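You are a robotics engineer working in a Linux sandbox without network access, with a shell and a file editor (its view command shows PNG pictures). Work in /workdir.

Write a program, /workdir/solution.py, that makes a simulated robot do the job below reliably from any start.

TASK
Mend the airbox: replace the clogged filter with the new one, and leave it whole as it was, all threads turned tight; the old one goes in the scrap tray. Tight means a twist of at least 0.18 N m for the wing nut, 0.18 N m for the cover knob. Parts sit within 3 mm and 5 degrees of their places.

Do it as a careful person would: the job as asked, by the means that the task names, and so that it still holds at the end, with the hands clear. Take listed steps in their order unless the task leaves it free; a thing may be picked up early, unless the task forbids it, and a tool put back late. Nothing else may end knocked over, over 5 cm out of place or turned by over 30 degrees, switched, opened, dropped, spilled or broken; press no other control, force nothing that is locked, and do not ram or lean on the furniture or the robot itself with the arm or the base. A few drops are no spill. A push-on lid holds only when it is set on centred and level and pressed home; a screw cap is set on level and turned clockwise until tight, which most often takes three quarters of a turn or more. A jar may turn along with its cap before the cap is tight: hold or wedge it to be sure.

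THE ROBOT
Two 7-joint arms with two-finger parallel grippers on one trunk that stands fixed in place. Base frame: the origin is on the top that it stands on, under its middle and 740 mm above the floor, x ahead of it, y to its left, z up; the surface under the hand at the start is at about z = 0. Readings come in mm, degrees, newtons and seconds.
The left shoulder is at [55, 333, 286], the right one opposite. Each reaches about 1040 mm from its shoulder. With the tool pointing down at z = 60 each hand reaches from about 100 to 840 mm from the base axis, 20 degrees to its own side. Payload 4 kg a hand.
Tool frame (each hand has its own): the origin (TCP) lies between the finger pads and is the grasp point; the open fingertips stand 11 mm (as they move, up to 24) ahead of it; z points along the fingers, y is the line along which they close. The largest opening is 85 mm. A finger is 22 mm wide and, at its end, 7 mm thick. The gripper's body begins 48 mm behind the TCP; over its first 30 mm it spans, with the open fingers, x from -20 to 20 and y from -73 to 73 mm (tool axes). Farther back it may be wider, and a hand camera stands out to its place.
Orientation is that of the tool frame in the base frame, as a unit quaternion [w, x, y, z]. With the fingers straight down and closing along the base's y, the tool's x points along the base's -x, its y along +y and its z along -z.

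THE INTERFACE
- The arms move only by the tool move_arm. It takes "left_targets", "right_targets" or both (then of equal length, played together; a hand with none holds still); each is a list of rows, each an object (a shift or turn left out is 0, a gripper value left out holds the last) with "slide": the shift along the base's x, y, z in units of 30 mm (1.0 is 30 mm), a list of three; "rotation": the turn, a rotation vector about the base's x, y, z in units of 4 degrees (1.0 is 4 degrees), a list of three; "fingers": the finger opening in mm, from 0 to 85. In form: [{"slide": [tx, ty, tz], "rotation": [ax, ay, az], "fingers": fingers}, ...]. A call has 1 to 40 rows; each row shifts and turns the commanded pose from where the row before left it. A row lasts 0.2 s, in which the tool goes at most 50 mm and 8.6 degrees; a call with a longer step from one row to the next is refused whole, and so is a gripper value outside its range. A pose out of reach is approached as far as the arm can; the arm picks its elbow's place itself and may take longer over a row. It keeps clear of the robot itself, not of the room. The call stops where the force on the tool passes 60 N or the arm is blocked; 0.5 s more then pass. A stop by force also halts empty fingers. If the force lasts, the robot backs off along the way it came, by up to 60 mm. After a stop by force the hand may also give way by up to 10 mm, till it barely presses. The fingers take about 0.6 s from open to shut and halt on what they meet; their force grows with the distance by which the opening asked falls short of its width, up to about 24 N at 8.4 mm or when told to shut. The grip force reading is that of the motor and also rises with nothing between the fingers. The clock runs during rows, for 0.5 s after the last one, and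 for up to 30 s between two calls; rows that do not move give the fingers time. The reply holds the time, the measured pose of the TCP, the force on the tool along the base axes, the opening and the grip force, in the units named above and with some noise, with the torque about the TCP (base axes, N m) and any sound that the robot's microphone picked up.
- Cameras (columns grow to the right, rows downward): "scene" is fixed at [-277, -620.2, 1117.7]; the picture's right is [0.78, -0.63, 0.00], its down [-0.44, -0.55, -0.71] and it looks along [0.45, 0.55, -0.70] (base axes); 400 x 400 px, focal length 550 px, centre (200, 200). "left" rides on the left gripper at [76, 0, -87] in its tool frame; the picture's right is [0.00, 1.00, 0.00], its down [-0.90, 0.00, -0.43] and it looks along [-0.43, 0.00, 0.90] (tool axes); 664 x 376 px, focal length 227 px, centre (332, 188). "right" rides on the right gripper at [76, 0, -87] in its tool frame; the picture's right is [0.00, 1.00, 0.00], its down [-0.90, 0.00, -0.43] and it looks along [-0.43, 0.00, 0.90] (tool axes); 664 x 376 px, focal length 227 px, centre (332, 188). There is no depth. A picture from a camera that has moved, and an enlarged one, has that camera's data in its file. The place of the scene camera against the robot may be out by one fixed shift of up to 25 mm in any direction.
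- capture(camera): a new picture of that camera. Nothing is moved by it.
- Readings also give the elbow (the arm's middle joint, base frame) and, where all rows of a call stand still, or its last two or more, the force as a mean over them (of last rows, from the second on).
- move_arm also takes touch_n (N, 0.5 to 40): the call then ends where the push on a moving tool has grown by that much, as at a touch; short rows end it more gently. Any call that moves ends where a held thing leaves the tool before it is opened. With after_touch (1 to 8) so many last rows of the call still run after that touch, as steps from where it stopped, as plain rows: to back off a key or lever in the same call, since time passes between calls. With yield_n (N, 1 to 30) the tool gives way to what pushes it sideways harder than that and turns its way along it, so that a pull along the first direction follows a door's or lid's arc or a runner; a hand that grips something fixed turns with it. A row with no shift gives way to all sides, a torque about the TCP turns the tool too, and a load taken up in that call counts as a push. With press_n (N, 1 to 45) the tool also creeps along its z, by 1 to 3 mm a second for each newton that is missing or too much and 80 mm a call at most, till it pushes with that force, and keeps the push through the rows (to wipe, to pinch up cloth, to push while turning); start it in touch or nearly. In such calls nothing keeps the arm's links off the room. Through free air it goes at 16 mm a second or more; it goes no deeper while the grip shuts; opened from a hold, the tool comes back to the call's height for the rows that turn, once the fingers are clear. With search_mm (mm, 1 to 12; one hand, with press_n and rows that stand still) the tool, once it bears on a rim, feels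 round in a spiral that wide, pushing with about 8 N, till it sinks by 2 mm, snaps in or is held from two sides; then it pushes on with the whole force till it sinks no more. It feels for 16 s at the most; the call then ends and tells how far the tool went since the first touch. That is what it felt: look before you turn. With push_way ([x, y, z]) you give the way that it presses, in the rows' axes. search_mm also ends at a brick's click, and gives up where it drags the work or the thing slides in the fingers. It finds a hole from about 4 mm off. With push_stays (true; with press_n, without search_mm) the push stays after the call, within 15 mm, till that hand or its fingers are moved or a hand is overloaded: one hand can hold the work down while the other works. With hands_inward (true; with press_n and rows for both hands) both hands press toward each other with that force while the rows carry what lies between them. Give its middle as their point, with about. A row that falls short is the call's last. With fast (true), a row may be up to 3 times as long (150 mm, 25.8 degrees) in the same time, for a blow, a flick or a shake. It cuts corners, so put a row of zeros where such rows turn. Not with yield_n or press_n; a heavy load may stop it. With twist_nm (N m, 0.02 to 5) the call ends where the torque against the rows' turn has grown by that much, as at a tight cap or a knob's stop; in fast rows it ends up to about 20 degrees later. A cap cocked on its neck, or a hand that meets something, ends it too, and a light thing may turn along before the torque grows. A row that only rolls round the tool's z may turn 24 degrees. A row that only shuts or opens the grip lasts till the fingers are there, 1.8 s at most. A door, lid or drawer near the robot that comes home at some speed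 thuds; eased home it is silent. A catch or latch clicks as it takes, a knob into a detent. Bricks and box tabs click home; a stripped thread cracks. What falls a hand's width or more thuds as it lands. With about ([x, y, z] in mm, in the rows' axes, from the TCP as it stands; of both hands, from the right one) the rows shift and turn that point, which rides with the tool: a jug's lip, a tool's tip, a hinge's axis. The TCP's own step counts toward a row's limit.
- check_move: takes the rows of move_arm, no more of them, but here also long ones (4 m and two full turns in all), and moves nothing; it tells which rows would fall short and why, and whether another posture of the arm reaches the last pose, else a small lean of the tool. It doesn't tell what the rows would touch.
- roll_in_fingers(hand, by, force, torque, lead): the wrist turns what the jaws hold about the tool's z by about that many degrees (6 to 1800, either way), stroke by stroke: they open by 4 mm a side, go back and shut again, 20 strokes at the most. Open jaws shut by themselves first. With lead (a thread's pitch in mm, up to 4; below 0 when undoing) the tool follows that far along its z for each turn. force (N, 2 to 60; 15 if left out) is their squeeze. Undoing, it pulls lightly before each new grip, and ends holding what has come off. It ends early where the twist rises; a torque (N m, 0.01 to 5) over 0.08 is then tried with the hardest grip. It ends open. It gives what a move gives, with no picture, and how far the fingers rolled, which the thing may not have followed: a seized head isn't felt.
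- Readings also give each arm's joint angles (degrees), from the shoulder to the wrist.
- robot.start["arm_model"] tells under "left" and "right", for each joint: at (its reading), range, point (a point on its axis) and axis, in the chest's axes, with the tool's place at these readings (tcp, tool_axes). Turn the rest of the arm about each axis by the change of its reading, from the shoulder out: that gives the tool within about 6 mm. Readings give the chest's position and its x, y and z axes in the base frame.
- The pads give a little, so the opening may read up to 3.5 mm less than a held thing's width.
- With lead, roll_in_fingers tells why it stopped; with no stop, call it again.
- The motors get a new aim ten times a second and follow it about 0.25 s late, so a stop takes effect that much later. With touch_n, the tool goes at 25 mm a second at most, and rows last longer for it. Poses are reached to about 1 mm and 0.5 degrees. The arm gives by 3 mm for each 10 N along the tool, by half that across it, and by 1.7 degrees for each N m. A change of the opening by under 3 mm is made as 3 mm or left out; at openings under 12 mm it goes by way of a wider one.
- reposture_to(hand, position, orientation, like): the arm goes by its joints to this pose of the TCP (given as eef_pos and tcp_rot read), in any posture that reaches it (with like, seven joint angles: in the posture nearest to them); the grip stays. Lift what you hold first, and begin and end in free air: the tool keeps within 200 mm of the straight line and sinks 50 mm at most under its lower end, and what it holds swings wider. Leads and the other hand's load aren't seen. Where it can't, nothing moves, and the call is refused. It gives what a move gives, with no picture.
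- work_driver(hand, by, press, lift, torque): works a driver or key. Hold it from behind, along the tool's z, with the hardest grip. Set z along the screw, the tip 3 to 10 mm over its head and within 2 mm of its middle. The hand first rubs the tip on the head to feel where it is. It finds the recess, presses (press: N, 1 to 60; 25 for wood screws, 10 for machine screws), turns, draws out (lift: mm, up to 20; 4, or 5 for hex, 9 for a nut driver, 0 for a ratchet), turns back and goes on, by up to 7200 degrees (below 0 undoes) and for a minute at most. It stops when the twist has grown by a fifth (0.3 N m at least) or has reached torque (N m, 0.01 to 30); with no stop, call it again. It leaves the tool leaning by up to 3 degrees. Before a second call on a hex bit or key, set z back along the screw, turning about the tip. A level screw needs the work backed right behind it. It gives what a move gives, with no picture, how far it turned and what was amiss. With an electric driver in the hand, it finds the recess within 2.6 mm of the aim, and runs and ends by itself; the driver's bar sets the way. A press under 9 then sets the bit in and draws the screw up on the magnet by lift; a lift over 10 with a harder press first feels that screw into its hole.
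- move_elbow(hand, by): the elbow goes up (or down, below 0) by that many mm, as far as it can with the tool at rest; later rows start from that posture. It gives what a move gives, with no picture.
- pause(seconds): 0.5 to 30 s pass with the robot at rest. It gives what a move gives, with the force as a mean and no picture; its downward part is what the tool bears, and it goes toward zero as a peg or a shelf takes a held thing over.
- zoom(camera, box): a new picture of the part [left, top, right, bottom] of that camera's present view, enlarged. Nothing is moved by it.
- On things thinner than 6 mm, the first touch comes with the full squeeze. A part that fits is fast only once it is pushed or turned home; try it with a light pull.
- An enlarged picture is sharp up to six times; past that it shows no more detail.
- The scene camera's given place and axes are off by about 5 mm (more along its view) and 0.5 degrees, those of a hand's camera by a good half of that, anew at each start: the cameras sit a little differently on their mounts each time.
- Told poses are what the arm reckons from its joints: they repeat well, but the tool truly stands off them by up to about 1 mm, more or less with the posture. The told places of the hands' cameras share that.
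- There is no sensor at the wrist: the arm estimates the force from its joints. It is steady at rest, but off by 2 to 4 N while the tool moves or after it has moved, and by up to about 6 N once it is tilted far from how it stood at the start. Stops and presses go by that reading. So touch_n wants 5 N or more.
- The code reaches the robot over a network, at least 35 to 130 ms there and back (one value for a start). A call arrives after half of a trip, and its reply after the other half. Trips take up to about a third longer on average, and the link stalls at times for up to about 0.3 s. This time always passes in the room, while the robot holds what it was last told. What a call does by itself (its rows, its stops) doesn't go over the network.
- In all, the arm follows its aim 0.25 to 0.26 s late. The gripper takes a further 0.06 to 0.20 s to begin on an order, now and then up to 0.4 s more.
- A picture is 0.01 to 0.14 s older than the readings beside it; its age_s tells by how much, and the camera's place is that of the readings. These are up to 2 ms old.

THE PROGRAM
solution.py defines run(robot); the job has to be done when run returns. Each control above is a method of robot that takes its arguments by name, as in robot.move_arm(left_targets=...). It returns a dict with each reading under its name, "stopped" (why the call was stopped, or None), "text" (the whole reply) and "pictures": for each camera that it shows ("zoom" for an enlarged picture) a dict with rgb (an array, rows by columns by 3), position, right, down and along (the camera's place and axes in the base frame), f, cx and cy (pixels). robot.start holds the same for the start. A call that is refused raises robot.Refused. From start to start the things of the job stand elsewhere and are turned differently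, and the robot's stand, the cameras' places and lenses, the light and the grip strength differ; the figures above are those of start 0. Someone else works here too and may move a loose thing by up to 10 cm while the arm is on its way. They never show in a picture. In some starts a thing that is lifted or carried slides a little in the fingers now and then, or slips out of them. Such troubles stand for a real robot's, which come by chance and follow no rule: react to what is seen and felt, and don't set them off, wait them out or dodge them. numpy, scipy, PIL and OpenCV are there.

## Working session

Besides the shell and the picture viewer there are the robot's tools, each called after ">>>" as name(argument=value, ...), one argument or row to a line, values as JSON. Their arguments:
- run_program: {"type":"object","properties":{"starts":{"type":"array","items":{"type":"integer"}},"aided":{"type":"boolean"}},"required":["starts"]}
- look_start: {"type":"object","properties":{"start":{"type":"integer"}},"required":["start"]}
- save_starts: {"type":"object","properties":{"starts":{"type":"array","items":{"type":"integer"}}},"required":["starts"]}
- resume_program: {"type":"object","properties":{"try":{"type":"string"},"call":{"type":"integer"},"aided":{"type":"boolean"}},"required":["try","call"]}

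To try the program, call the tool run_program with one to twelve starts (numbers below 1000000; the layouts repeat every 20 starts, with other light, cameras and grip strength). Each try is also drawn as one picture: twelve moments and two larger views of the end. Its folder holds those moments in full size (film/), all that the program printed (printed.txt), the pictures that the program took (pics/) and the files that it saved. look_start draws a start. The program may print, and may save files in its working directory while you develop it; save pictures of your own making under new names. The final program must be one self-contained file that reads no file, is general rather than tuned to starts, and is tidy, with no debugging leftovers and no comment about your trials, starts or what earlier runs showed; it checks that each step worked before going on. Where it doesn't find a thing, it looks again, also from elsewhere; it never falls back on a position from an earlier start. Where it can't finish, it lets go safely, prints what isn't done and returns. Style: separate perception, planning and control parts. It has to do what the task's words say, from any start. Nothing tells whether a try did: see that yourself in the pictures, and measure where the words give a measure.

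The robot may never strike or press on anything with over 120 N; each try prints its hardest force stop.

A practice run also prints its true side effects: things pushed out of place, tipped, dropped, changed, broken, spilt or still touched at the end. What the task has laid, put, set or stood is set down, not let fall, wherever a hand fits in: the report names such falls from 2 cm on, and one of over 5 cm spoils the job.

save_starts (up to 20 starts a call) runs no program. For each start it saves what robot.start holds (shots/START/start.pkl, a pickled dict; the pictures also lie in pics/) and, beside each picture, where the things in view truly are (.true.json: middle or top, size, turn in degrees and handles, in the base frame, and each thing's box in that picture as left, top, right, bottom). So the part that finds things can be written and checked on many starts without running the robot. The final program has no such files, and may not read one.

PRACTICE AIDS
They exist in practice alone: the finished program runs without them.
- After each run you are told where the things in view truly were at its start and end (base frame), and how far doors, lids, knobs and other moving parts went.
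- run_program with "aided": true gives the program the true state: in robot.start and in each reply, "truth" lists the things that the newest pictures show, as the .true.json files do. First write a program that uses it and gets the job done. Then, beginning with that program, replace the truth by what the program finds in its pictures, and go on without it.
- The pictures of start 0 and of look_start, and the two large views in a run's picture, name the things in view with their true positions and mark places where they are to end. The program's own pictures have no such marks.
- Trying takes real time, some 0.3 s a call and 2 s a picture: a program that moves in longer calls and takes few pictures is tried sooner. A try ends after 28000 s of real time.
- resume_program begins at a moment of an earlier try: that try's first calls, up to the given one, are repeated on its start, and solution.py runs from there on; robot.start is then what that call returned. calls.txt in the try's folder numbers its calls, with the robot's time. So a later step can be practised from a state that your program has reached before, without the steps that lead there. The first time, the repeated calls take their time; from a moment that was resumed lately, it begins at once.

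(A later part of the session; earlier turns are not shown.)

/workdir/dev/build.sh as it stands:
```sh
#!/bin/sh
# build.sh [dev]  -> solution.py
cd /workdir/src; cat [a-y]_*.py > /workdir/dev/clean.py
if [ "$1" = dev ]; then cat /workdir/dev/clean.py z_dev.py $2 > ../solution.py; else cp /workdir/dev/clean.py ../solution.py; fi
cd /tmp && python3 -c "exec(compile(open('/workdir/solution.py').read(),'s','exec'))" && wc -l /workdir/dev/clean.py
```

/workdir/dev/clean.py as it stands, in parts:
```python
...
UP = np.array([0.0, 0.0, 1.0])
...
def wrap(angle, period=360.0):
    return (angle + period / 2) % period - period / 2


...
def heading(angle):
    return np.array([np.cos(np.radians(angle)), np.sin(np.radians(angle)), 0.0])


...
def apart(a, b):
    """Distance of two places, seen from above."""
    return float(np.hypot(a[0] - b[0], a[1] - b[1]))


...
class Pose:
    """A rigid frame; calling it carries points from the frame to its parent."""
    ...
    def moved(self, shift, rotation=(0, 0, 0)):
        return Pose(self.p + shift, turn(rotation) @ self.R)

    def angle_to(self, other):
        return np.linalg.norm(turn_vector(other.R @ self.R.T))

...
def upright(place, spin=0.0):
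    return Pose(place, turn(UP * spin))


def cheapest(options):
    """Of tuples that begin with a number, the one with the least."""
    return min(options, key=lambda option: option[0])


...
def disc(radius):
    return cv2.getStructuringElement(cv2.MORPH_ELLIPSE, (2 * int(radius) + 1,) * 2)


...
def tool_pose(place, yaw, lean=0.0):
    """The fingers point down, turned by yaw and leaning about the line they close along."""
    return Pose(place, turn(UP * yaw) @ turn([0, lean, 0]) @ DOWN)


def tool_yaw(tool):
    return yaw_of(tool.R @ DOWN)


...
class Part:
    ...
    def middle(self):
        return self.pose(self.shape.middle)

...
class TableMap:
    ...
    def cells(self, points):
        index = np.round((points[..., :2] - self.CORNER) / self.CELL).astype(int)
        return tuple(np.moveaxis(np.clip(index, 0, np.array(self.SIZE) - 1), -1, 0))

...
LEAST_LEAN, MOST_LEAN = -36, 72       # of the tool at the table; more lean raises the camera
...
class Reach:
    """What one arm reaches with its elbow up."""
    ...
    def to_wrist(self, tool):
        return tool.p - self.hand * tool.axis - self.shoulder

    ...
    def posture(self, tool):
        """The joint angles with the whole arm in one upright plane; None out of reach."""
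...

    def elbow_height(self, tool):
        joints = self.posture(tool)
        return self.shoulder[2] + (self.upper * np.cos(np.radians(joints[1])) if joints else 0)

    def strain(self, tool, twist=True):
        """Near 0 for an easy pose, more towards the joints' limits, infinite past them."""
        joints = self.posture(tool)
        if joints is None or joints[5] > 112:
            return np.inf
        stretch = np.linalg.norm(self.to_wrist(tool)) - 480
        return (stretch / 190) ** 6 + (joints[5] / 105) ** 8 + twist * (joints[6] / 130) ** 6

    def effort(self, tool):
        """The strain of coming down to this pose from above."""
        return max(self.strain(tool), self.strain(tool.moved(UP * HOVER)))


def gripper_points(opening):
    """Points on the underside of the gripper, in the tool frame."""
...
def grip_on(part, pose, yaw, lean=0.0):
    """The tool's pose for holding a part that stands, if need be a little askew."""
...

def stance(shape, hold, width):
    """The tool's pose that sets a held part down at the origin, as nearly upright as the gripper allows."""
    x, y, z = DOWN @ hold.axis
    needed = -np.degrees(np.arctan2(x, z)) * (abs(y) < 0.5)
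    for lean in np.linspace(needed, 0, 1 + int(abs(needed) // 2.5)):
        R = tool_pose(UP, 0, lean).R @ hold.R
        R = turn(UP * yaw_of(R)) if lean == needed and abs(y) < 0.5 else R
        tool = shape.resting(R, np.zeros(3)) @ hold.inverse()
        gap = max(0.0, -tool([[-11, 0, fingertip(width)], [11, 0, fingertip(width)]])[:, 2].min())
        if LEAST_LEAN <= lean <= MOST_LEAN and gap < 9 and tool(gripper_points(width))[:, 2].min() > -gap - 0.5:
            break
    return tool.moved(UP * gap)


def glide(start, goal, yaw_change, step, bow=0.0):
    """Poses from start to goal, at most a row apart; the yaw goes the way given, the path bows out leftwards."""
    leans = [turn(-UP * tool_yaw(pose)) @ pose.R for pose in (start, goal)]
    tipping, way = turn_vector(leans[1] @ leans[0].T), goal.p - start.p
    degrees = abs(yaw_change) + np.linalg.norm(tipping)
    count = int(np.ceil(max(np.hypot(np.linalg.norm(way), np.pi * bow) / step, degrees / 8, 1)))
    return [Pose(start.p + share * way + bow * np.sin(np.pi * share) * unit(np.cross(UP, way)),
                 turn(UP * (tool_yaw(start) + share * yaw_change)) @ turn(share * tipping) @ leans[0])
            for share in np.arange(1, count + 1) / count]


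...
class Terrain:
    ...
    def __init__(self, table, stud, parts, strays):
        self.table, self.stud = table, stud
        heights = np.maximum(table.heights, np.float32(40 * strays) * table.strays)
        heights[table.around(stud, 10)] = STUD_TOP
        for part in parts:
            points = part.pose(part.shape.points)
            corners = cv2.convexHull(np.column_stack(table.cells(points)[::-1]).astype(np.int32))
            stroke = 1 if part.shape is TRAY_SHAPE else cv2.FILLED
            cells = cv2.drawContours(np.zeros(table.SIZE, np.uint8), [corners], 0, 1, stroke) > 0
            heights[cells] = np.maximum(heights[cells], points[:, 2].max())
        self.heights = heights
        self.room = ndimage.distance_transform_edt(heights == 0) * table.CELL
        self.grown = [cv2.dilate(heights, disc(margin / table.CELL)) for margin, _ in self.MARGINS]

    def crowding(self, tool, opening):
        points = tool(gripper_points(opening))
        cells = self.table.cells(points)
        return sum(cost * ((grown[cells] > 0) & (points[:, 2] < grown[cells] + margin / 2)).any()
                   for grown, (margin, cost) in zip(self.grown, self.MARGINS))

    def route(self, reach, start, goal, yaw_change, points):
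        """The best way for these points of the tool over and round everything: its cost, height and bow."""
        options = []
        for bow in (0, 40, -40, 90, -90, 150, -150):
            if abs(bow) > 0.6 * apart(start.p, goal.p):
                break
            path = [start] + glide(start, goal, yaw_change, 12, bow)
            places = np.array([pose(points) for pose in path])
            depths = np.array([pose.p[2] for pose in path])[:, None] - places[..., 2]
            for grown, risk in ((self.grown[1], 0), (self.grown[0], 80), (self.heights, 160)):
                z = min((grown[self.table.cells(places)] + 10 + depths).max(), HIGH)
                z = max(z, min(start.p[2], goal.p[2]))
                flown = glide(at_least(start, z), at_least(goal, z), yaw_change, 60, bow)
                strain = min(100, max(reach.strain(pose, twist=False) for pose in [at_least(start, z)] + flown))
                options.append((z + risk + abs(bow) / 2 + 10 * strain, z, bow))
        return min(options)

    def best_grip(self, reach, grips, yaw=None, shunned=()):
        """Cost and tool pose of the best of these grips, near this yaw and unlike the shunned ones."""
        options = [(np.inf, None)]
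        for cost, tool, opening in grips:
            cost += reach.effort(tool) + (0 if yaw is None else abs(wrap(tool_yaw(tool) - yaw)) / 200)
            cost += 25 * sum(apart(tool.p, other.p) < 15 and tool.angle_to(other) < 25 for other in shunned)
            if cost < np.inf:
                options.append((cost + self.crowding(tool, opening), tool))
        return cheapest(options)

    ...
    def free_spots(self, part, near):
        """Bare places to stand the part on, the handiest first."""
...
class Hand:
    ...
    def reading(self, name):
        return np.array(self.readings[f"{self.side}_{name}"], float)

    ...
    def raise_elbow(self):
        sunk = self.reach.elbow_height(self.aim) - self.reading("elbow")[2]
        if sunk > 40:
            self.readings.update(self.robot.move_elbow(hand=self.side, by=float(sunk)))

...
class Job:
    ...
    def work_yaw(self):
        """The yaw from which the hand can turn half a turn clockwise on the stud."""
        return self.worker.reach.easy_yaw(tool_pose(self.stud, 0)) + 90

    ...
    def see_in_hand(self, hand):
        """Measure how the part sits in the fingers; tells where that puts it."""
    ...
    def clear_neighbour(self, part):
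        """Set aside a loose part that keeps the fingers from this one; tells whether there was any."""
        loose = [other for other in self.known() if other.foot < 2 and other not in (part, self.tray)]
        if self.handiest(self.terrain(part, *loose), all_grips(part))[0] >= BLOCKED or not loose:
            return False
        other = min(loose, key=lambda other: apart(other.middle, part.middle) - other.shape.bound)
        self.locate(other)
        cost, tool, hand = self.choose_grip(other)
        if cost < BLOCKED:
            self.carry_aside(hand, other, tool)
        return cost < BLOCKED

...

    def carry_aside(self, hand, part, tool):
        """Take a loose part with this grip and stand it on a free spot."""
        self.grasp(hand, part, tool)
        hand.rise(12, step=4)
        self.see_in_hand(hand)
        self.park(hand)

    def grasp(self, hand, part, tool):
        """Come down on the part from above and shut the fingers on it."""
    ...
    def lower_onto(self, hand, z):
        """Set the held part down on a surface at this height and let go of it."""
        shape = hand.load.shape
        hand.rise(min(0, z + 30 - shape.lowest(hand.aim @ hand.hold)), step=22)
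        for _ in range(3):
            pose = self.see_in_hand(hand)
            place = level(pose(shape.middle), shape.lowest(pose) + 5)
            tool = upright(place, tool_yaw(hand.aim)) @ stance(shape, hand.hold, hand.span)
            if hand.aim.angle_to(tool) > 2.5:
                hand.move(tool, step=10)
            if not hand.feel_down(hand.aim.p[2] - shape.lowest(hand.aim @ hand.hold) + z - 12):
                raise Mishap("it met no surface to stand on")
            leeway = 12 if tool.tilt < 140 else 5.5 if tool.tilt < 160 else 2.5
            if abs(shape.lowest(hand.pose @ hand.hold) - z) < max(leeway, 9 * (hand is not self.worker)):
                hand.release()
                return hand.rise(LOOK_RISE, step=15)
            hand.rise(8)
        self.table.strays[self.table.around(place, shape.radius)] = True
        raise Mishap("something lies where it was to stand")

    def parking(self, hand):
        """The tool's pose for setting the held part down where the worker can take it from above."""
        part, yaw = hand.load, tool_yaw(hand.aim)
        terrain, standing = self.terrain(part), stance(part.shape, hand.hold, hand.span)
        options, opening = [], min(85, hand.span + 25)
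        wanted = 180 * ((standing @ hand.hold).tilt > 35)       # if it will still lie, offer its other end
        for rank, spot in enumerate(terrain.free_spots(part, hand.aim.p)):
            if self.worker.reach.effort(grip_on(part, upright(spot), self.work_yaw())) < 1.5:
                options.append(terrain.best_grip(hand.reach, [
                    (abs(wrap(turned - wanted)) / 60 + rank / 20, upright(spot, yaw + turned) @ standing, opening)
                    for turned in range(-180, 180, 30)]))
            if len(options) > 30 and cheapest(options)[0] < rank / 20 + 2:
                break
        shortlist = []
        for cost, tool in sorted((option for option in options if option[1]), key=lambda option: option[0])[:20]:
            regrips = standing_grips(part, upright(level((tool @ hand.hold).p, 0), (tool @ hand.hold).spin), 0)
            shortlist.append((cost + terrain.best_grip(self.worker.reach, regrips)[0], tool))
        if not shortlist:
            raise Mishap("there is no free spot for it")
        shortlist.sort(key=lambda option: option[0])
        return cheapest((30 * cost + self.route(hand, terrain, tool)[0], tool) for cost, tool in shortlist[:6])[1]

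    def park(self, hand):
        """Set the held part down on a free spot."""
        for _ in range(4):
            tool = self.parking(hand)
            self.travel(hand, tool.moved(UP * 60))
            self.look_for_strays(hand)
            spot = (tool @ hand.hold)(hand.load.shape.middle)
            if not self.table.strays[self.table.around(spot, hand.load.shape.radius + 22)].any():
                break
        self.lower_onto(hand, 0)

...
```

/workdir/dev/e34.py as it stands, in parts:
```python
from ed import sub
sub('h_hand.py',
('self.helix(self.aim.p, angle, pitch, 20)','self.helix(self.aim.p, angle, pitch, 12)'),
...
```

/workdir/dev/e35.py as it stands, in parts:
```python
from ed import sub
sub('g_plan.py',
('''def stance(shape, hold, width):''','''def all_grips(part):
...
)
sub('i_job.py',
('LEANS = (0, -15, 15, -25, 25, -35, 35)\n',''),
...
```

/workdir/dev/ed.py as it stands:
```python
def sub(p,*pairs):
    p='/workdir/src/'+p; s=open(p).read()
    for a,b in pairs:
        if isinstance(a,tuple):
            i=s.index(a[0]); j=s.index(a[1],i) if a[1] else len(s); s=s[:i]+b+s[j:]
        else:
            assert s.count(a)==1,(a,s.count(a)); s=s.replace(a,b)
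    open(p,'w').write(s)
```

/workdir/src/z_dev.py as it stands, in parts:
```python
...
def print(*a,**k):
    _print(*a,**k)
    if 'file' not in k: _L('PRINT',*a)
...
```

```bash
cd /workdir/dev; python3 - <<'E'
import pickle,numpy as np
exec(open('clean.py').read())
np.set_printoptions(precision=1,suppress=True)
for n in (71,73,74):
    d=pickle.load(open(f'../runs/025_start43/v0{n}.pkl','rb')); t=Pose(d['p'],d['R'])
    print(n,t.p,'tilt',round(180-t.tilt),'axis',t.axis*100,'x',t.R[:,0]*100)
P=t.moved(-UP*7.5)(gripper_points(36.9)); i=np.argsort(P[:,2])[:6]; print(np.hstack([P[i],gripper_points(36.9)[i]]))
H=np.load('../runs/025_start43/heights.npy')
import cv2
im=np.clip(H*2+(H>0)*60,0,255).astype(np.uint8); im=cv2.resize(cv2.cvtColor(im,cv2.COLOR_GRAY2BGR),None,fx=3,fy=3,interpolation=0)
for p in P: cv2.circle(im,(int((p[1]+750)/5*3),int((p[0]+100)/5*3)),1,(0,0,255) if p[2]<30 else (0,255,0),-1)
a=cv2.imread('../runs/025_start43/v072.png'); out=np.zeros((570+376,900,3),np.uint8); out[:570]=im; out[570:,:664]=a; cv2.imwrite('v.png',out)
E
```

```text
71 [ 37.2 140.5  38.4] tilt 35 axis [-42.  -38.6 -82.2] x [ 60.7  55.3 -57. ]
73 [193.7 -43.4  42.3] tilt 68 axis [-62.7  68.4 -37.3] x [-25.   27.7  92.8]
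74 [192.4 -43.1  38.6] tilt 68 axis [-62.7  68.4 -37.3] x [-25.   27.7  92.8]
[[ 200.9  -11.8   12.2  -11.    27.4   23.2]
 [ 194.3  -17.8   12.2  -11.    18.4   23.2]
 [ 167.   -42.7   12.3  -11.   -18.4   23.2]
 [ 160.4  -48.8   12.3  -11.   -27.4   23.2]
 [ 349.5 -141.    16.4  -80.    50.  -160. ]
 [ 340.3 -149.5   16.4  -80.    37.5 -160. ]]
```

View /workdir/dev/v.png

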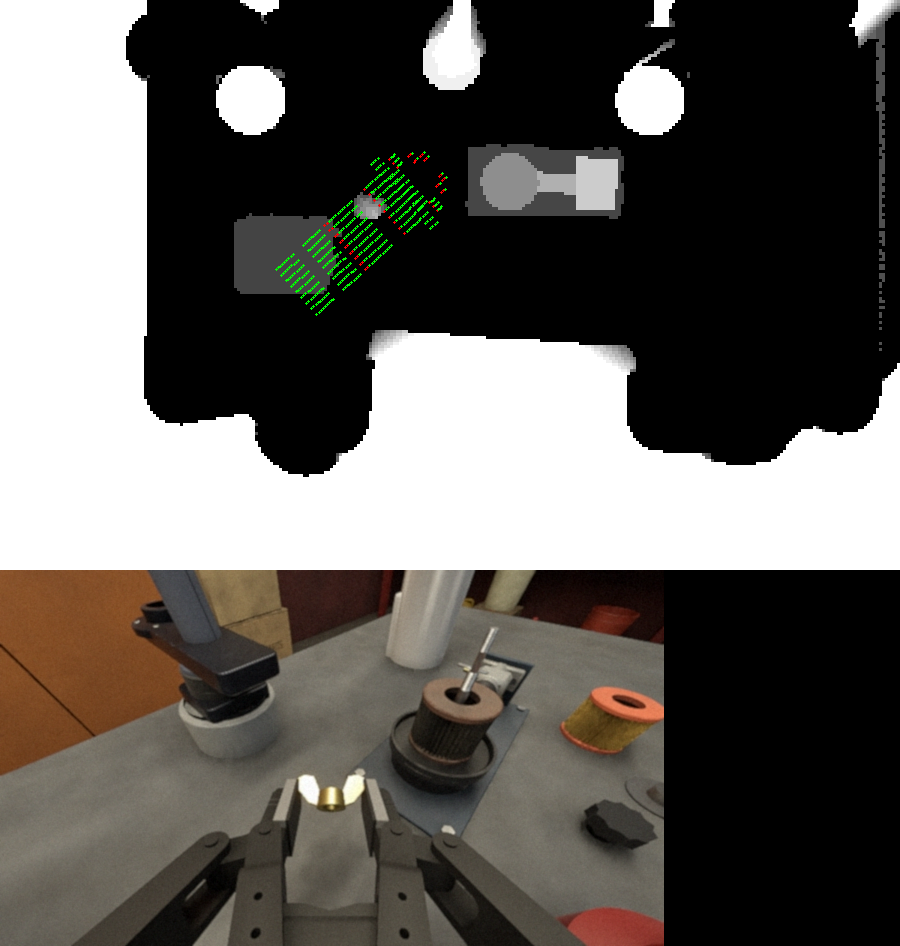

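```bash
cd /workdir/dev; cat > e36.py <<'E'
from ed import sub
sub('g_plan.py',
('def stance(shape, hold, width):','def stance(shape, hold, width, most=MOST_LEAN):'),
('if LEAST_LEAN <= lean <= MOST_LEAN and gap < 9','if LEAST_LEAN <= lean <= most and gap < 9'),
(('    def elbow_height(self, tool):','    def strain('),'''    def elbow(self, tool):
        """The elbow's place in that posture."""
        swing, tip = np.array((self.posture(tool) or [0, 90])[:2]) * [self.sense, 1]
        return self.shoulder + self.upper * (heading(swing) * np.sin(np.radians(tip)) + UP * np.cos(np.radians(tip)))

    def forearm(self, tool):
        """Points along the forearm's middle."""
        return np.linspace(self.elbow(tool), self.shoulder + self.to_wrist(tool), 8)

'''),
('''                options.append((cost + self.crowding(tool, opening), tool))
''','''                options.append((cost + self.crowding(tool, opening) + self.arm_crowding(reach, tool), tool))
'''),
('''    def route(self, reach, start''','''    def arm_crowding(self, reach, tool):
        points = reach.forearm(tool)
        return 60.0 * (points[:, 2] < self.wide[self.table.cells(points)] + 60).any()

    def route(self, reach, start'''),
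('''        self.grown = [cv2.dilate(heights, disc(margin / table.CELL)) for margin, _ in self.MARGINS]
''','''        self.grown = [cv2.dilate(heights, disc(margin / table.CELL)) for margin, _ in self.MARGINS]
        self.wide = cv2.dilate(heights * (heights <= table.CEILING), disc(55 / table.CELL))
'''),
)
sub('h_hand.py',('sunk = self.reach.elbow_height(self.aim) - self.reading("elbow")[2]','sunk = (self.reach.elbow(self.aim) - self.reading("elbow"))[2]'))
sub('i_job.py',
('self.carry_aside(hand, other, tool)','self.carry_aside(hand, other, tool, part.middle)'),
('''    def carry_aside(self, hand, part, tool):''','''    def carry_aside(self, hand, part, tool, clear_of=None):'''),
('''        self.see_in_hand(hand)
        self.park(hand)

    def grasp(''','''        self.see_in_hand(hand)
        self.park(hand, clear_of)

    def grasp('''),
('''            tool = upright(place, tool_yaw(hand.aim)) @ stance(shape, hand.hold, hand.span)
''','''            most = np.clip(185 - hand.aim.tilt, 30, MOST_LEAN)
            tool = upright(place, tool_yaw(hand.aim)) @ stance(shape, hand.hold, hand.span, most)
'''),
(('    def parking(self, hand):','        shortlist = []'),'''    def parking(self, hand, clear_of):
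        """The tool's pose for setting the held part down where the worker can take it from above."""
        part, terrain = hand.load, self.terrain(hand.load)
        spots = [spot for spot in terrain.free_spots(part, hand.aim.p) if clear_of is None or apart(spot, clear_of) > 170]
        ways, options = settings(part.shape, hand.hold, hand.span, tool_yaw(hand.aim)), []
        for rank, spot in enumerate(spots):
            if self.worker.reach.effort(grip_on(part, upright(spot), self.work_yaw())) < 1.5:
                options.append(terrain.best_grip(hand.reach, [(cost + rank / 20, tool.moved(spot), opening)
                                                              for cost, tool, opening in ways]))
            if len(options) > 30 and cheapest(options)[0] < rank / 20 + 2:
                break
'''),
('''    def park(self, hand):
        """Set the held part down on a free spot."""
        for _ in range(4):
            tool = self.parking(hand)''','''    def park(self, hand, clear_of=None):
        """Set the held part down on a free spot, if need be well away from some place."""
        for _ in range(4):
            tool = self.parking(hand, clear_of)'''),
)
sub('g_plan.py',
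('''def glide(start, goal''','''def settings(shape, hold, width, yaw):
    """Cost, tool pose and opening of the ways to set a held part down at the origin, coming with this yaw."""
    stances = [stance(shape, hold, width, most) for most in (MOST_LEAN, 50, 30)]
    stances = [tool for k, tool in enumerate(stances) if k == 0 or tool.angle_to(stances[k - 1]) > 1]
    tilts, ways = [(tool @ hold).tilt for tool in stances], []
    for tool, tilt in zip(stances, tilts):
        loss = (min(tilt, 45) - min(*tilts, 45)) / 2 + (tilt - min(tilts)) / 30
        wanted = 180 * (tilt > 35)      # if it will still lie, offer its other end
        ways += [(loss + abs(wrap(turned - wanted)) / 60, upright(np.zeros(3), yaw + turned) @ tool, min(85, width + 25))
                 for turned in range(-180, 180, 30)]
    return ways


def glide(start, goal'''))
E
python3 e36.py && cd .. && dev/build.sh dev && cd dev && python3 - <<'E'
import pickle,numpy as np
exec(open('clean.py').read())
s=pickle.load(open('../shots/0/start.pkl','rb'))
for side in ('right','left'):
    r=Reach(s['arm_model'][side],np.array(s['chest position']))
    t=tool_pose((250,150,200),-20); print(side,r.elbow(t).round(),np.round(r.posture(t)),r.forearm(t)[-1].round(), np.linalg.norm(r.forearm(t)[-1]-r.forearm(t)[0]),r.fore)
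E
```

```text
1876 /workdir/dev/clean.py
right [ 147. -118.  637.] [69. 33.  0. 81.  0. 66. 91.] [250. 150. 510.] 314.4031488391934 314.4031488391934
left [ 71. 318. 706.] [ 43.   3.   0. 126.   0.  51. 157.] [250. 150. 510.] 314.47817094354906 314.47817094354895
```

>>> run_program(
  starts=[104,105,106,107,108,109,110,111,112,113,114,117],
)

```text
start 104: the program ran to its end; ended at 1104 s after 652 calls; force stops 0; side effects: none; picture: runs/026_start104/film.png
truly, at the start (base frame, mm): new filter middle [331.0, 351.0, 25.0], turned -113.0 degrees; airbox cover middle [200.0, 150.0, 80.0], turned -90.0 degrees; cover knob middle [200.0, 150.0, 136.0], turned -90.0 degrees; scrap tray top [320.0, -230.0, 4.0], turned -90.0 degrees; ball bearing middle [240.0, -90.0, 7.0], turned -85.0 degrees; leaflet middle [577.0, 367.0, 133.0], turned -86.0 degrees; spray can middle [640.0, 650.0, 98.0], turned -100.0 degrees; scrap tray middle [320.0, -230.0, 15.0], turned -90.0 degrees
truly, at the end (base frame, mm): new filter middle [200.0, 150.0, 61.0], turned -128.0 degrees; airbox cover middle [201.0, 150.0, 80.0], turned -90.0 degrees; cover knob middle [200.0, 150.0, 136.0], turned -45.0 degrees; clogged filter middle [297.0, -210.0, 29.0], turned -180.0 degrees; scrap tray top [320.0, -230.0, 4.0], turned -90.0 degrees; scrap tray middle [320.0, -230.0, 15.0], turned -90.0 degrees
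The wing nut holds 0.67 N m.
The cover knob holds 0.76 N m.
The airbox is mended.

start 105: the program ran to its end; ended at 1214 s after 768 calls; force stops 0; side effects: none; picture: runs/026_start105/film.png
truly, at the start (base frame, mm): new filter middle [243.0, 462.0, 25.0], turned 7.0 degrees; airbox cover middle [250.0, 150.0, 80.0], turned -90.0 degrees; cover knob middle [250.0, 150.0, 136.0], turned -90.0 degrees; scrap tray top [370.0, -230.0, 4.0], turned -90.0 degrees; leaflet middle [516.0, 349.0, 133.0], turned -100.0 degrees; ball bearing middle [290.0, -90.0, 7.0], turned -85.0 degrees; scrap tray middle [370.0, -230.0, 15.0], turned -90.0 degrees
truly, at the end (base frame, mm): new filter middle [250.0, 151.0, 61.0], turned 48.0 degrees; airbox cover middle [250.0, 149.0, 80.0], turned -90.0 degrees; cover knob middle [250.0, 150.0, 136.0], turned -123.0 degrees; clogged filter middle [370.0, -233.0, 29.0], turned -161.0 degrees; scrap tray top [370.0, -230.0, 4.0], turned -90.0 degrees; scrap tray middle [370.0, -230.0, 15.0], turned -90.0 degrees
take off the retainer: it slipped out of the fingers
put on the new filter: it slipped out of the fingers
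put on the wing nut: it slipped out of the fingers
The wing nut holds 0.72 N m.
The cover knob holds 0.80 N m.
The airbox is mended.

start 106: the program ran to its end; ended at 1165 s after 691 calls; force stops 0; side effects: none; picture: runs/026_start106/film.png
truly, at the start (base frame, mm): new filter middle [362.0, 444.0, 25.0], turned 11.0 degrees; airbox cover middle [283.0, 212.0, 80.0], turned -135.0 degrees; cover knob middle [283.0, 212.0, 136.0], turned -135.0 degrees; scrap tray top [99.0, -141.0, 4.0], turned -135.0 degrees; leaflet middle [592.0, 156.0, 133.0], turned -147.0 degrees; ball bearing middle [141.0, 14.0, 7.0], turned -130.0 degrees
truly, at the end (base frame, mm): new filter middle [283.0, 213.0, 61.0], turned 139.0 degrees; airbox cover middle [283.0, 213.0, 80.0], turned -135.0 degrees; cover knob middle [283.0, 212.0, 136.0], turned -165.0 degrees; clogged filter middle [99.0, -146.0, 29.0], turned 135.0 degrees; scrap tray top [99.0, -141.0, 4.0], turned -135.0 degrees; oil bottle middle [240.0, -424.0, 102.0], turned -125.0 degrees
The wing nut holds 0.77 N m.
The cover knob holds 0.66 N m.
The airbox is mended.

start 107: the program ran to its end; ended at 1106 s after 635 calls; force stops 0; side effects: none; picture: runs/026_start107/film.png
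truly, at the start (base frame, mm): new filter middle [258.0, 256.0, 25.0], turned 24.0 degrees; airbox cover middle [200.0, -50.0, 80.0], turned -90.0 degrees; cover knob middle [200.0, -50.0, 136.0], turned -90.0 degrees; scrap tray top [320.0, -430.0, 4.0], turned -90.0 degrees; ball bearing middle [240.0, -290.0, 7.0], turned -85.0 degrees; leaflet middle [544.0, 134.0, 133.0], turned -78.0 degrees; scrap tray middle [320.0, -430.0, 15.0], turned -90.0 degrees; oil bottle middle [620.0, -530.0, 102.0], turned -80.0 degrees
truly, at the end (base frame, mm): new filter middle [200.0, -50.0, 61.0], turned 28.0 degrees; airbox cover middle [200.0, -50.0, 80.0], turned -90.0 degrees; cover knob middle [200.0, -50.0, 136.0], turned -128.0 degrees; clogged filter middle [318.0, -431.0, 29.0], turned 150.0 degrees; scrap tray top [320.0, -430.0, 4.0], turned -90.0 degrees; scrap tray middle [320.0, -430.0, 15.0], turned -90.0 degrees; ball bearing middle [240.0, -290.0, 7.0], turned -85.0 degrees
The wing nut holds 0.92 N m.
The cover knob holds 0.77 N m.
The airbox is mended.

start 108: the program ran to its end; ended at 1503 s after 952 calls; force stops 0; side effects: none; picture: runs/026_start108/film.png
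truly, at the start (base frame, mm): new filter middle [221.0, 322.0, 25.0], turned 12.0 degrees; airbox cover middle [200.0, -50.0, 80.0], turned -90.0 degrees; cover knob middle [200.0, -50.0, 136.0], turned -90.0 degrees; scrap tray top [320.0, -430.0, 4.0], turned -90.0 degrees; leaflet middle [507.0, 62.0, 133.0], turned -70.0 degrees; ball bearing middle [240.0, -290.0, 7.0], turned -85.0 degrees
truly, at the end (base frame, mm): new filter middle [200.0, -50.0, 61.0], turned 46.0 degrees; filter retainer middle [199.0, -50.0, 92.0], turned -90.0 degrees; airbox cover middle [200.0, -50.0, 80.0], turned -90.0 degrees; wing nut middle [200.0, -50.0, 107.0], turned 139.0 degrees; cover knob middle [200.0, -50.0, 136.0], turned -109.0 degrees; clogged filter middle [318.0, -427.0, 29.0], turned 61.0 degrees; scrap tray middle [320.0, -430.0, 15.0], turned -90.0 degrees; ball bearing middle [240.0, -290.0, 7.0], turned -85.0 degrees
put on the retainer: the fingers did not close on it squarely
looking for the retainer: the right arm did not get where it was sent
looking for the retainer: the right arm did not get where it was sent
looking for the retainer: the right arm did not get where it was sent
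looking for the retainer: the right arm did not get where it was sent
looking for the retainer: the right arm did not get where it was sent
looking for the retainer: the right arm did not get where it was sent
put on the retainer: it is nowhere to be seen
looking for the retainer: the right arm did not get where it was sent
put on the retainer: the right arm did not get where it was sent
looking for the retainer: the right arm did not get where it was sent
looking for the retainer: the right arm did not get where it was sent
looking for the retainer: the right arm did not get where it was sent
put on the retainer: it is nowhere to be seen
looking for the retainer: the right arm did not get where it was sent
looking for the retainer: the right arm did not get where it was sent
The wing nut holds 0.59 N m.
The cover knob holds 0.37 N m.
The airbox is mended.

start 109: the program ran to its end; ended at 1042 s after 643 calls; force stops 0; side effects: none; picture: runs/026_start109/film.png
truly, at the start (base frame, mm): new filter middle [224.0, 262.0, 25.0], turned -89.0 degrees; airbox cover middle [200.0, 0.0, 80.0], turned -90.0 degrees; cover knob middle [200.0, 0.0, 136.0], turned -90.0 degrees; scrap tray top [320.0, -380.0, 4.0], turned -90.0 degrees; leaflet middle [491.0, 137.0, 133.0], turned -95.0 degrees; ball bearing middle [240.0, -240.0, 7.0], turned -85.0 degrees; scrap tray middle [320.0, -380.0, 15.0], turned -90.0 degrees; oil bottle middle [620.0, -480.0, 102.0], turned -80.0 degrees
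truly, at the end (base frame, mm): new filter middle [200.0, 1.0, 61.0], turned -38.0 degrees; airbox cover middle [200.0, 0.0, 80.0], turned -90.0 degrees; cover knob middle [200.0, 0.0, 136.0], turned 95.0 degrees; clogged filter middle [320.0, -380.0, 29.0], turned 60.0 degrees; scrap tray top [320.0, -380.0, 4.0], turned -90.0 degrees; scrap tray middle [320.0, -380.0, 15.0], turned -90.0 degrees; ball bearing middle [240.0, -240.0, 7.0], turned -85.0 degrees
The wing nut holds 0.68 N m.
The cover knob holds 0.59 N m.
The airbox is mended.

start 110: the program ran to its end; ended at 1083 s after 668 calls; force stops 0; side effects: none; picture: runs/026_start110/film.png
truly, at the start (base frame, mm): new filter middle [216.0, 438.0, 25.0], turned -107.0 degrees; airbox cover middle [150.0, 50.0, 80.0], turned -90.0 degrees; cover knob middle [150.0, 50.0, 136.0], turned -90.0 degrees; scrap tray top [270.0, -330.0, 4.0], turned -90.0 degrees; spray can middle [590.0, 550.0, 98.0], turned -100.0 degrees; leaflet middle [500.0, 180.0, 133.0], turned -89.0 degrees; ball bearing middle [190.0, -190.0, 7.0], turned -85.0 degrees
truly, at the end (base frame, mm): new filter middle [150.0, 50.0, 61.0], turned 15.0 degrees; airbox cover middle [150.0, 51.0, 80.0], turned -90.0 degrees; cover knob middle [150.0, 50.0, 136.0], turned -114.0 degrees; clogged filter middle [286.0, -305.0, 29.0], turned 120.0 degrees; scrap tray top [270.0, -330.0, 4.0], turned -90.0 degrees; oil bottle middle [570.0, -430.0, 102.0], turned -80.0 degrees; scrap tray middle [270.0, -330.0, 15.0], turned -90.0 degrees
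The wing nut holds 0.86 N m.
The cover knob holds 0.37 N m.
The airbox is mended.

start 111: the program ran to its end; ended at 1141 s after 702 calls; force stops 0; side effects: none; picture: runs/026_start111/film.png
truly, at the start (base frame, mm): new filter middle [234.0, 430.0, 25.0], turned 173.0 degrees; airbox cover middle [250.0, 150.0, 80.0], turned -90.0 degrees; cover knob middle [250.0, 150.0, 136.0], turned -90.0 degrees; scrap tray top [370.0, -230.0, 4.0], turned -90.0 degrees; leaflet middle [511.0, 365.0, 133.0], turned -93.0 degrees; ball bearing middle [290.0, -90.0, 7.0], turned -85.0 degrees; scrap tray middle [370.0, -230.0, 15.0], turned -90.0 degrees; spray can middle [690.0, 650.0, 98.0], turned -100.0 degrees
truly, at the end (base frame, mm): new filter middle [250.0, 150.0, 61.0], turned -149.0 degrees; airbox cover middle [249.0, 150.0, 80.0], turned -89.0 degrees; cover knob middle [250.0, 150.0, 136.0], turned -123.0 degrees; clogged filter middle [372.0, -231.0, 29.0], turned -165.0 degrees; scrap tray top [370.0, -230.0, 4.0], turned -90.0 degrees; scrap tray middle [370.0, -230.0, 15.0], turned -90.0 degrees; leaflet middle [511.0, 365.0, 133.0], turned -93.0 degrees
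take off the wing nut: it slipped out of the fingers
take off the retainer: it slipped out of the fingers
put on the wing nut: it slipped out of the fingers
The wing nut holds 0.47 N m.
The cover knob holds 0.88 N m.
The airbox is mended.

start 112: the program ran to its end; ended at 1107 s after 684 calls; force stops 0; side effects: none; picture: runs/026_start112/film.png
truly, at the start (base frame, mm): new filter middle [367.0, 311.0, 25.0], turned 56.0 degrees; airbox cover middle [250.0, 150.0, 80.0], turned -90.0 degrees; cover knob middle [250.0, 150.0, 136.0], turned -90.0 degrees; scrap tray top [370.0, -230.0, 4.0], turned -90.0 degrees; leaflet middle [602.0, 160.0, 133.0], turned -97.0 degrees; ball bearing middle [290.0, -90.0, 7.0], turned -85.0 degrees; scrap tray middle [370.0, -230.0, 15.0], turned -90.0 degrees
truly, at the end (base frame, mm): new filter middle [250.0, 150.0, 61.0], turned 109.0 degrees; airbox cover middle [250.0, 150.0, 80.0], turned -90.0 degrees; cover knob middle [250.0, 150.0, 136.0], turned -119.0 degrees; clogged filter middle [371.0, -231.0, 29.0], turned -161.0 degrees; scrap tray top [370.0, -230.0, 4.0], turned -90.0 degrees; scrap tray middle [370.0, -230.0, 15.0], turned -90.0 degrees
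put on the wing nut: it slipped out of the fingers
The wing nut holds 0.72 N m.
The cover knob holds 0.49 N m.
The airbox is mended.

start 113: the program ran to its end; ended at 1093 s after 670 calls; force stops 0; side effects: none; picture: runs/026_start113/film.png
truly, at the start (base frame, mm): new filter middle [357.0, 176.0, 25.0], turned -155.0 degrees; airbox cover middle [250.0, 150.0, 80.0], turned -90.0 degrees; cover knob middle [250.0, 150.0, 136.0], turned -90.0 degrees; scrap tray top [370.0, -230.0, 4.0], turned -90.0 degrees; ball bearing middle [290.0, -90.0, 7.0], turned -85.0 degrees; scrap tray middle [370.0, -230.0, 15.0], turned -90.0 degrees; leaflet middle [586.0, 350.0, 133.0], turned -111.0 degrees; oil bottle middle [670.0, -330.0, 102.0], turned -80.0 degrees
truly, at the end (base frame, mm): new filter middle [250.0, 150.0, 61.0], turned -147.0 degrees; airbox cover middle [251.0, 150.0, 80.0], turned -90.0 degrees; cover knob middle [250.0, 150.0, 136.0], turned -104.0 degrees; clogged filter middle [373.0, -262.0, 29.0], turned -164.0 degrees; scrap tray top [370.0, -230.0, 4.0], turned -90.0 degrees; scrap tray middle [370.0, -230.0, 15.0], turned -90.0 degrees
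The wing nut holds 0.89 N m.
The cover knob holds 0.72 N m.
The airbox is mended.

start 114: the program ran to its end; ended at 1657 s after 1043 calls; force stops 0; side effects: none; picture: runs/026_start114/film.png
truly, at the start (base frame, mm): new filter middle [348.0, 331.0, 25.0], turned -61.0 degrees; airbox cover middle [200.0, 0.0, 80.0], turned -90.0 degrees; cover knob middle [200.0, 0.0, 136.0], turned -90.0 degrees; scrap tray top [320.0, -380.0, 4.0], turned -90.0 degrees; leaflet middle [553.0, 184.0, 133.0], turned -101.0 degrees; ball bearing middle [240.0, -240.0, 7.0], turned -85.0 degrees; scrap tray middle [320.0, -380.0, 15.0], turned -90.0 degrees
truly, at the end (base frame, mm): new filter middle [200.0, 0.0, 61.0], turned -39.0 degrees; filter retainer middle [361.0, 207.0, 6.0], turned -175.0 degrees; airbox cover middle [340.0, -30.0, 44.0], turned -90.0 degrees; wing nut middle [359.0, -151.0, 10.0], turned 102.0 degrees; cover knob middle [320.0, 89.0, 12.0], turned -87.0 degrees; clogged filter middle [319.0, -382.0, 29.0], turned 156.0 degrees; scrap tray top [320.0, -380.0, 4.0], turned -90.0 degrees; scrap tray middle [320.0, -380.0, 15.0], turned -90.0 degrees; ball bearing middle [240.0, -240.0, 7.0], turned -85.0 degrees
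take off the retainer: it slipped out of the fingers
put on the retainer: the right arm did not get where it was sent
put on the retainer: it could not be got hold of from above
put on the retainer: it slipped out of the fingers
put on the retainer: it could not be got hold of from above
put on the retainer: it slipped out of the fingers
put on the retainer: it could not be got hold of from above
Not done: put on the retainer; put on the wing nut; put on the cover; put on the cover knob; see that the clogged filter is still in the tray

start 117: the program ran to its end; ended at 1096 s after 651 calls; force stops 0; side effects: none; picture: runs/026_start117/film.png
truly, at the start (base frame, mm): new filter middle [491.0, 378.0, 25.0], turned -119.0 degrees; airbox cover middle [283.0, 212.0, 80.0], turned -135.0 degrees; cover knob middle [283.0, 212.0, 136.0], turned -135.0 degrees; scrap tray top [99.0, -141.0, 4.0], turned -135.0 degrees; leaflet middle [496.0, 39.0, 133.0], turned -151.0 degrees; ball bearing middle [141.0, 14.0, 7.0], turned -130.0 degrees
truly, at the end (base frame, mm): new filter middle [283.0, 212.0, 61.0], turned 25.0 degrees; filter retainer middle [283.0, 212.0, 92.0], turned -135.0 degrees; airbox cover middle [283.0, 213.0, 80.0], turned -135.0 degrees; wing nut middle [283.0, 212.0, 107.0], turned -40.0 degrees; cover knob middle [283.0, 212.0, 136.0], turned -154.0 degrees; clogged filter middle [100.0, -143.0, 29.0], turned 150.0 degrees; scrap tray top [99.0, -141.0, 4.0], turned -135.0 degrees; oil bottle middle [240.0, -424.0, 102.0], turned -125.0 degrees
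The wing nut holds 0.66 N m.
The cover knob holds 0.50 N m.
The airbox is mended.
```

```bash
cd /workdir; for s in 104 110 113; do grep "scrap" runs/026_start$s/log.txt | grep "recognise.*tray\|release\|see_resting" | grep -v on_level | sed 's/ F \[.*//; s/  */ /g' | cut -c1-170; echo; done
```

```text
 v053 recognise scrap scrap tray met [0.51, 0.2, 0.23] [ 319.74 -229.96 -1.31] tilt 0.0 spin 90 col 0.58 0.4s
#288 t490 r scrap>lower_onto>release>fingers 3 [ 319.9 -225.7 53. ] yaw -105 w 82.8
 v055 fit_resting scrap>see_resting clogged filter met 0.55 [ 318.8 -229.81 28.59] tilt 0.0 spin -90 col 0.51 0.1s
 v118 fit_resting scrap>locate>inspect>see_resting clogged filter met 0.11 [ 305.7 -224.28 25.13] tilt 0.0 spin -90 col 0.72 1.1s
 v122 fit_resting scrap>locate>inspect>see_resting clogged filter met 0.61 [ 296.98 -209.06 28.18] tilt 0.0 spin -90 col 0.73 0.1s

 v053 recognise scrap scrap tray met [0.51, 0.24, 0.28] [ 268.85 -328.5 -3.51] tilt 0.0 spin 90 col 0.68 0.3s
#297 t488 r scrap>lower_onto>release>fingers 3 [ 272.9 -329.4 53. ] yaw -180 w 82.0
 v055 fit_resting scrap>see_resting clogged filter met 0.57 [ 268.98 -329.5 28.79] tilt 0.0 spin -150 col 0.49 0.4s
 v119 fit_resting scrap>locate>inspect>see_resting clogged filter met 0.26 [ 265.13 -311.89 27.26] tilt 89.8 spin -89 col 0.56 1.0s
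 v123 fit_resting scrap>locate>inspect>see_resting clogged filter met 0.6 [ 287.43 -305.24 29.19] tilt 0.0 spin -150 col 0.53 0.1s

 v053 recognise scrap scrap tray met [0.58, 0.24, 0.23] [ 370.84 -231.36 -4.64] tilt 0.0 spin 90 col 0.67 0.3s
#288 t470 r scrap>lower_onto>release>fingers 3 [ 370.7 -226.5 53. ] yaw -90 w 82.5
 v055 fit_resting scrap>see_resting clogged filter met 0.52 [ 370.62 -230.92 28.74] tilt 0.0 spin -75 col 0.58 0.1s
 v114 fit_resting scrap>locate>inspect>see_resting clogged filter met 0.1 [ 376.44 -238.56 29.55] tilt 90.7 spin 162 col 0.47 1.3s
 v118 fit_resting scrap>locate>inspect>see_resting clogged filter met 0.52 [ 372.32 -262.76 27.11] tilt 1.0 spin -75 col 0.76 1.1s
```

```bash
cd /workdir; cat > dev/tr.sh <<'E'
#!/bin/sh
# tr.sh run pattern n : brief trace from the first line with the pattern
n=$(grep -n "$2" /workdir/runs/$1/log.txt | head -1 | cut -d: -f1)
tail -n +$((n-${4:-6})) /workdir/runs/$1/log.txt | grep "see_in_hand\|see_resting\|PRINT\|close>\|release\|shove" | grep -v "on_level\|let_go" | sed 's/ F \[.*J/ J/; s/ E \[[^]]*\]//; s/  */ /g; s/\. / /g; s/take_off>\|put_on>//; s/take_loose>//; s/carry_aside>//; s/locate>inspect>//; s/ col [0-9.]*//;s/recognise//; s/fit_resting//; s/ [0-9.]*s$//; s/close>fingers 3/CLOSE/; s/stopped in.*//; s/lower_onto>//; s/\.0\b//g' | cut -c1-${W:-160} | head -$3
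E
chmod +x dev/tr.sh; dev/tr.sh 026_start114 "PRINT take off the retainer" 40
```

```text
#260 t453 r take_from_stud>grasp>CLOSE [197.7 0.7 115 ] yaw -22 w 24 J [ 40 28 -38 118 26 42 63.] 
PRINT take off the retainer: it slipped out of the fingers
 v052  see_resting retainer met 0.74 [341.61 253.8 5.92] tilt 179.7 spin 138
#284 t490 r scrap>take_from_stud>grasp>CLOSE [194.4 2.7 85.7] yaw -30 w 57.9 J [ 68 38 -28 114 47 57 23.] 
 v055  scrap>see_in_hand clogged filter met [0.45, 0.26, 0.28] [ 318.78 -383.24 33.82] tilt 0.3 spin -120
#298 t510 r scrap>release>fingers 3 [ 323.9 -379.3 53.9] yaw -150 w 82.8 J [ 8 37 7 120 11 46 19.] 
 v056  scrap>see_resting clogged filter met 0.42 [ 316.14 -384.12 26.2 ] tilt 0 spin -120
 v058  see_resting new filter met 0.74 [347.1 330.73 24.95] tilt 0 spin -0
#309 t527 r grasp>CLOSE [344 326.4 49.8] yaw -120 w 57.9 J [ 66 55 -4 75 15 27 -20.] 
 v059  see_in_hand new filter met [0.69, 0.69, 0.45] [347.26 330.36 11.29] tilt 0.8 spin 0
 v061  park>see_in_hand new filter met [0.74, 0.74, 0.44] [239.2 269.6 29.57] tilt 0.9 spin 0
#320 t540 r park>release>fingers 3 [236.5 265.4 49.1] yaw -120 w 82.8 J [ 80 46 4 96 17 15 -33.] 
 v063  see_resting new filter met 0.53 [239.32 270.11 24.27] tilt 0 spin -0
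#329 t552 r grasp>CLOSE [238.5 269.3 50.9] yaw -45 w 57.9 J [ 61 60 -29 62 28 63 45.] 
 v064  slip_on>see_in_hand new filter met [0.54, 0.56, 0.32] [239.04 268.7 11.46] tilt 0.7 spin -0
 v065  slip_on>see_in_hand new filter met [0.55, 0.58, 0.35] [199.65 -1.22 144.76] tilt 1 spin 23
 v066  slip_on>see_in_hand new filter met [0.54, 0.53, 0.33] [199.88 -0.31 35.15] tilt 0.8 spin 23
#342 t571 r release>fingers 3 [199.2 -0.3 86.4] yaw -23 w 82.5 J [ 41 32 -36 120 32 37 58.] 
 v069  see_resting retainer met 0.54 [341.61 253.81 5.18] tilt 179.7 spin 12
PRINT put on the retainer: the right arm did not get where it was sent
 v071  see_resting retainer met 0.58 [341.64 253.72 5.2 ] tilt 179.8 spin 146
#372 t620 r grasp>CLOSE [343.9 245.8 24.3] yaw 101 w 51.6 J [ 63 53 15 88 -63 36 -82.] 
 v072  see_in_hand retainer met [0.71, 0.19, 0.05] [341.28 253.56 23.2 ] tilt 179.7 spin -93
 v074  park>see_in_hand retainer met [0.69, 0.69, 0.43] [321.47 223.23 54.68] tilt 104 spin -110
#386 t648 r park>release>fingers 3 [324.5 211.7 36.9] yaw -79 w 67.2 J [ 14 69 -49 107 27 -6 45.] 
 v076  see_resting retainer met 0.05 [328.98 229.62 7.48] tilt 179.5 spin -4
 v080  see_resting retainer met 0.62 [316.47 256.73 5.31] tilt 179.7 spin 115
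#406 t682 r grasp>CLOSE [309.3 257.2 23.9] yaw -1 w 51.6 J [84 59 8 72 29 48 80.] 
 v081  see_in_hand retainer met [0.57, 0.21, 0.07] [316.34 256.24 22.51] tilt 179.9 spin -1
 v083  park>see_in_hand retainer met [0.64, 0.65, 0.4] [354.66 208.32 52.51] tilt 124.3 spin -154
#420 t704 r park>release>fingers 3 [347.7 208.6 35 ] yaw 179 w 67.2 J [ 90 56 25 83 15 37 -89.] 
 v085  see_resting retainer met 0.58 [363.37 209.05 5.36] tilt 179.8 spin -51
#430 t721 r grasp>CLOSE [354.7 214.7 24.2] yaw -35 w 51.9 J [ 70 70 -21 52 52 82 48.] 
 v086  see_in_hand retainer met [0.67, 0.27, 0.08] [363.66 208.56 23.19] tilt 179.8 spin 116
 v088  park>see_in_hand retainer met [0.65, 0.65, 0.64] [354.49 208.99 52.69] tilt 116.9 spin 129
#448 t745 r park>release>fingers 3 [347 209.3 36 ] yaw 176 w 68.4 J [ 84 56 14 80 28 44 -101.] 
 v090  see_resting retainer met 0.61 [358.06 206.84 5.29] tilt 179.7 spin 51
#458 t764 r grasp>CLOSE [349.4 210.6 24 ] yaw -21 w 51.6 J [76 63 -4 67 43 64 56.] 
 v091  see_in_hand retainer met [0.67, 0.22, 0.07] [357.64 207.21 22.76] tilt 179.3 spin 30
 v093  park>see_in_hand retainer met [0.64, 0.64, 0.38] [355.99 210.37 53.31] tilt 117.6 spin 31
```

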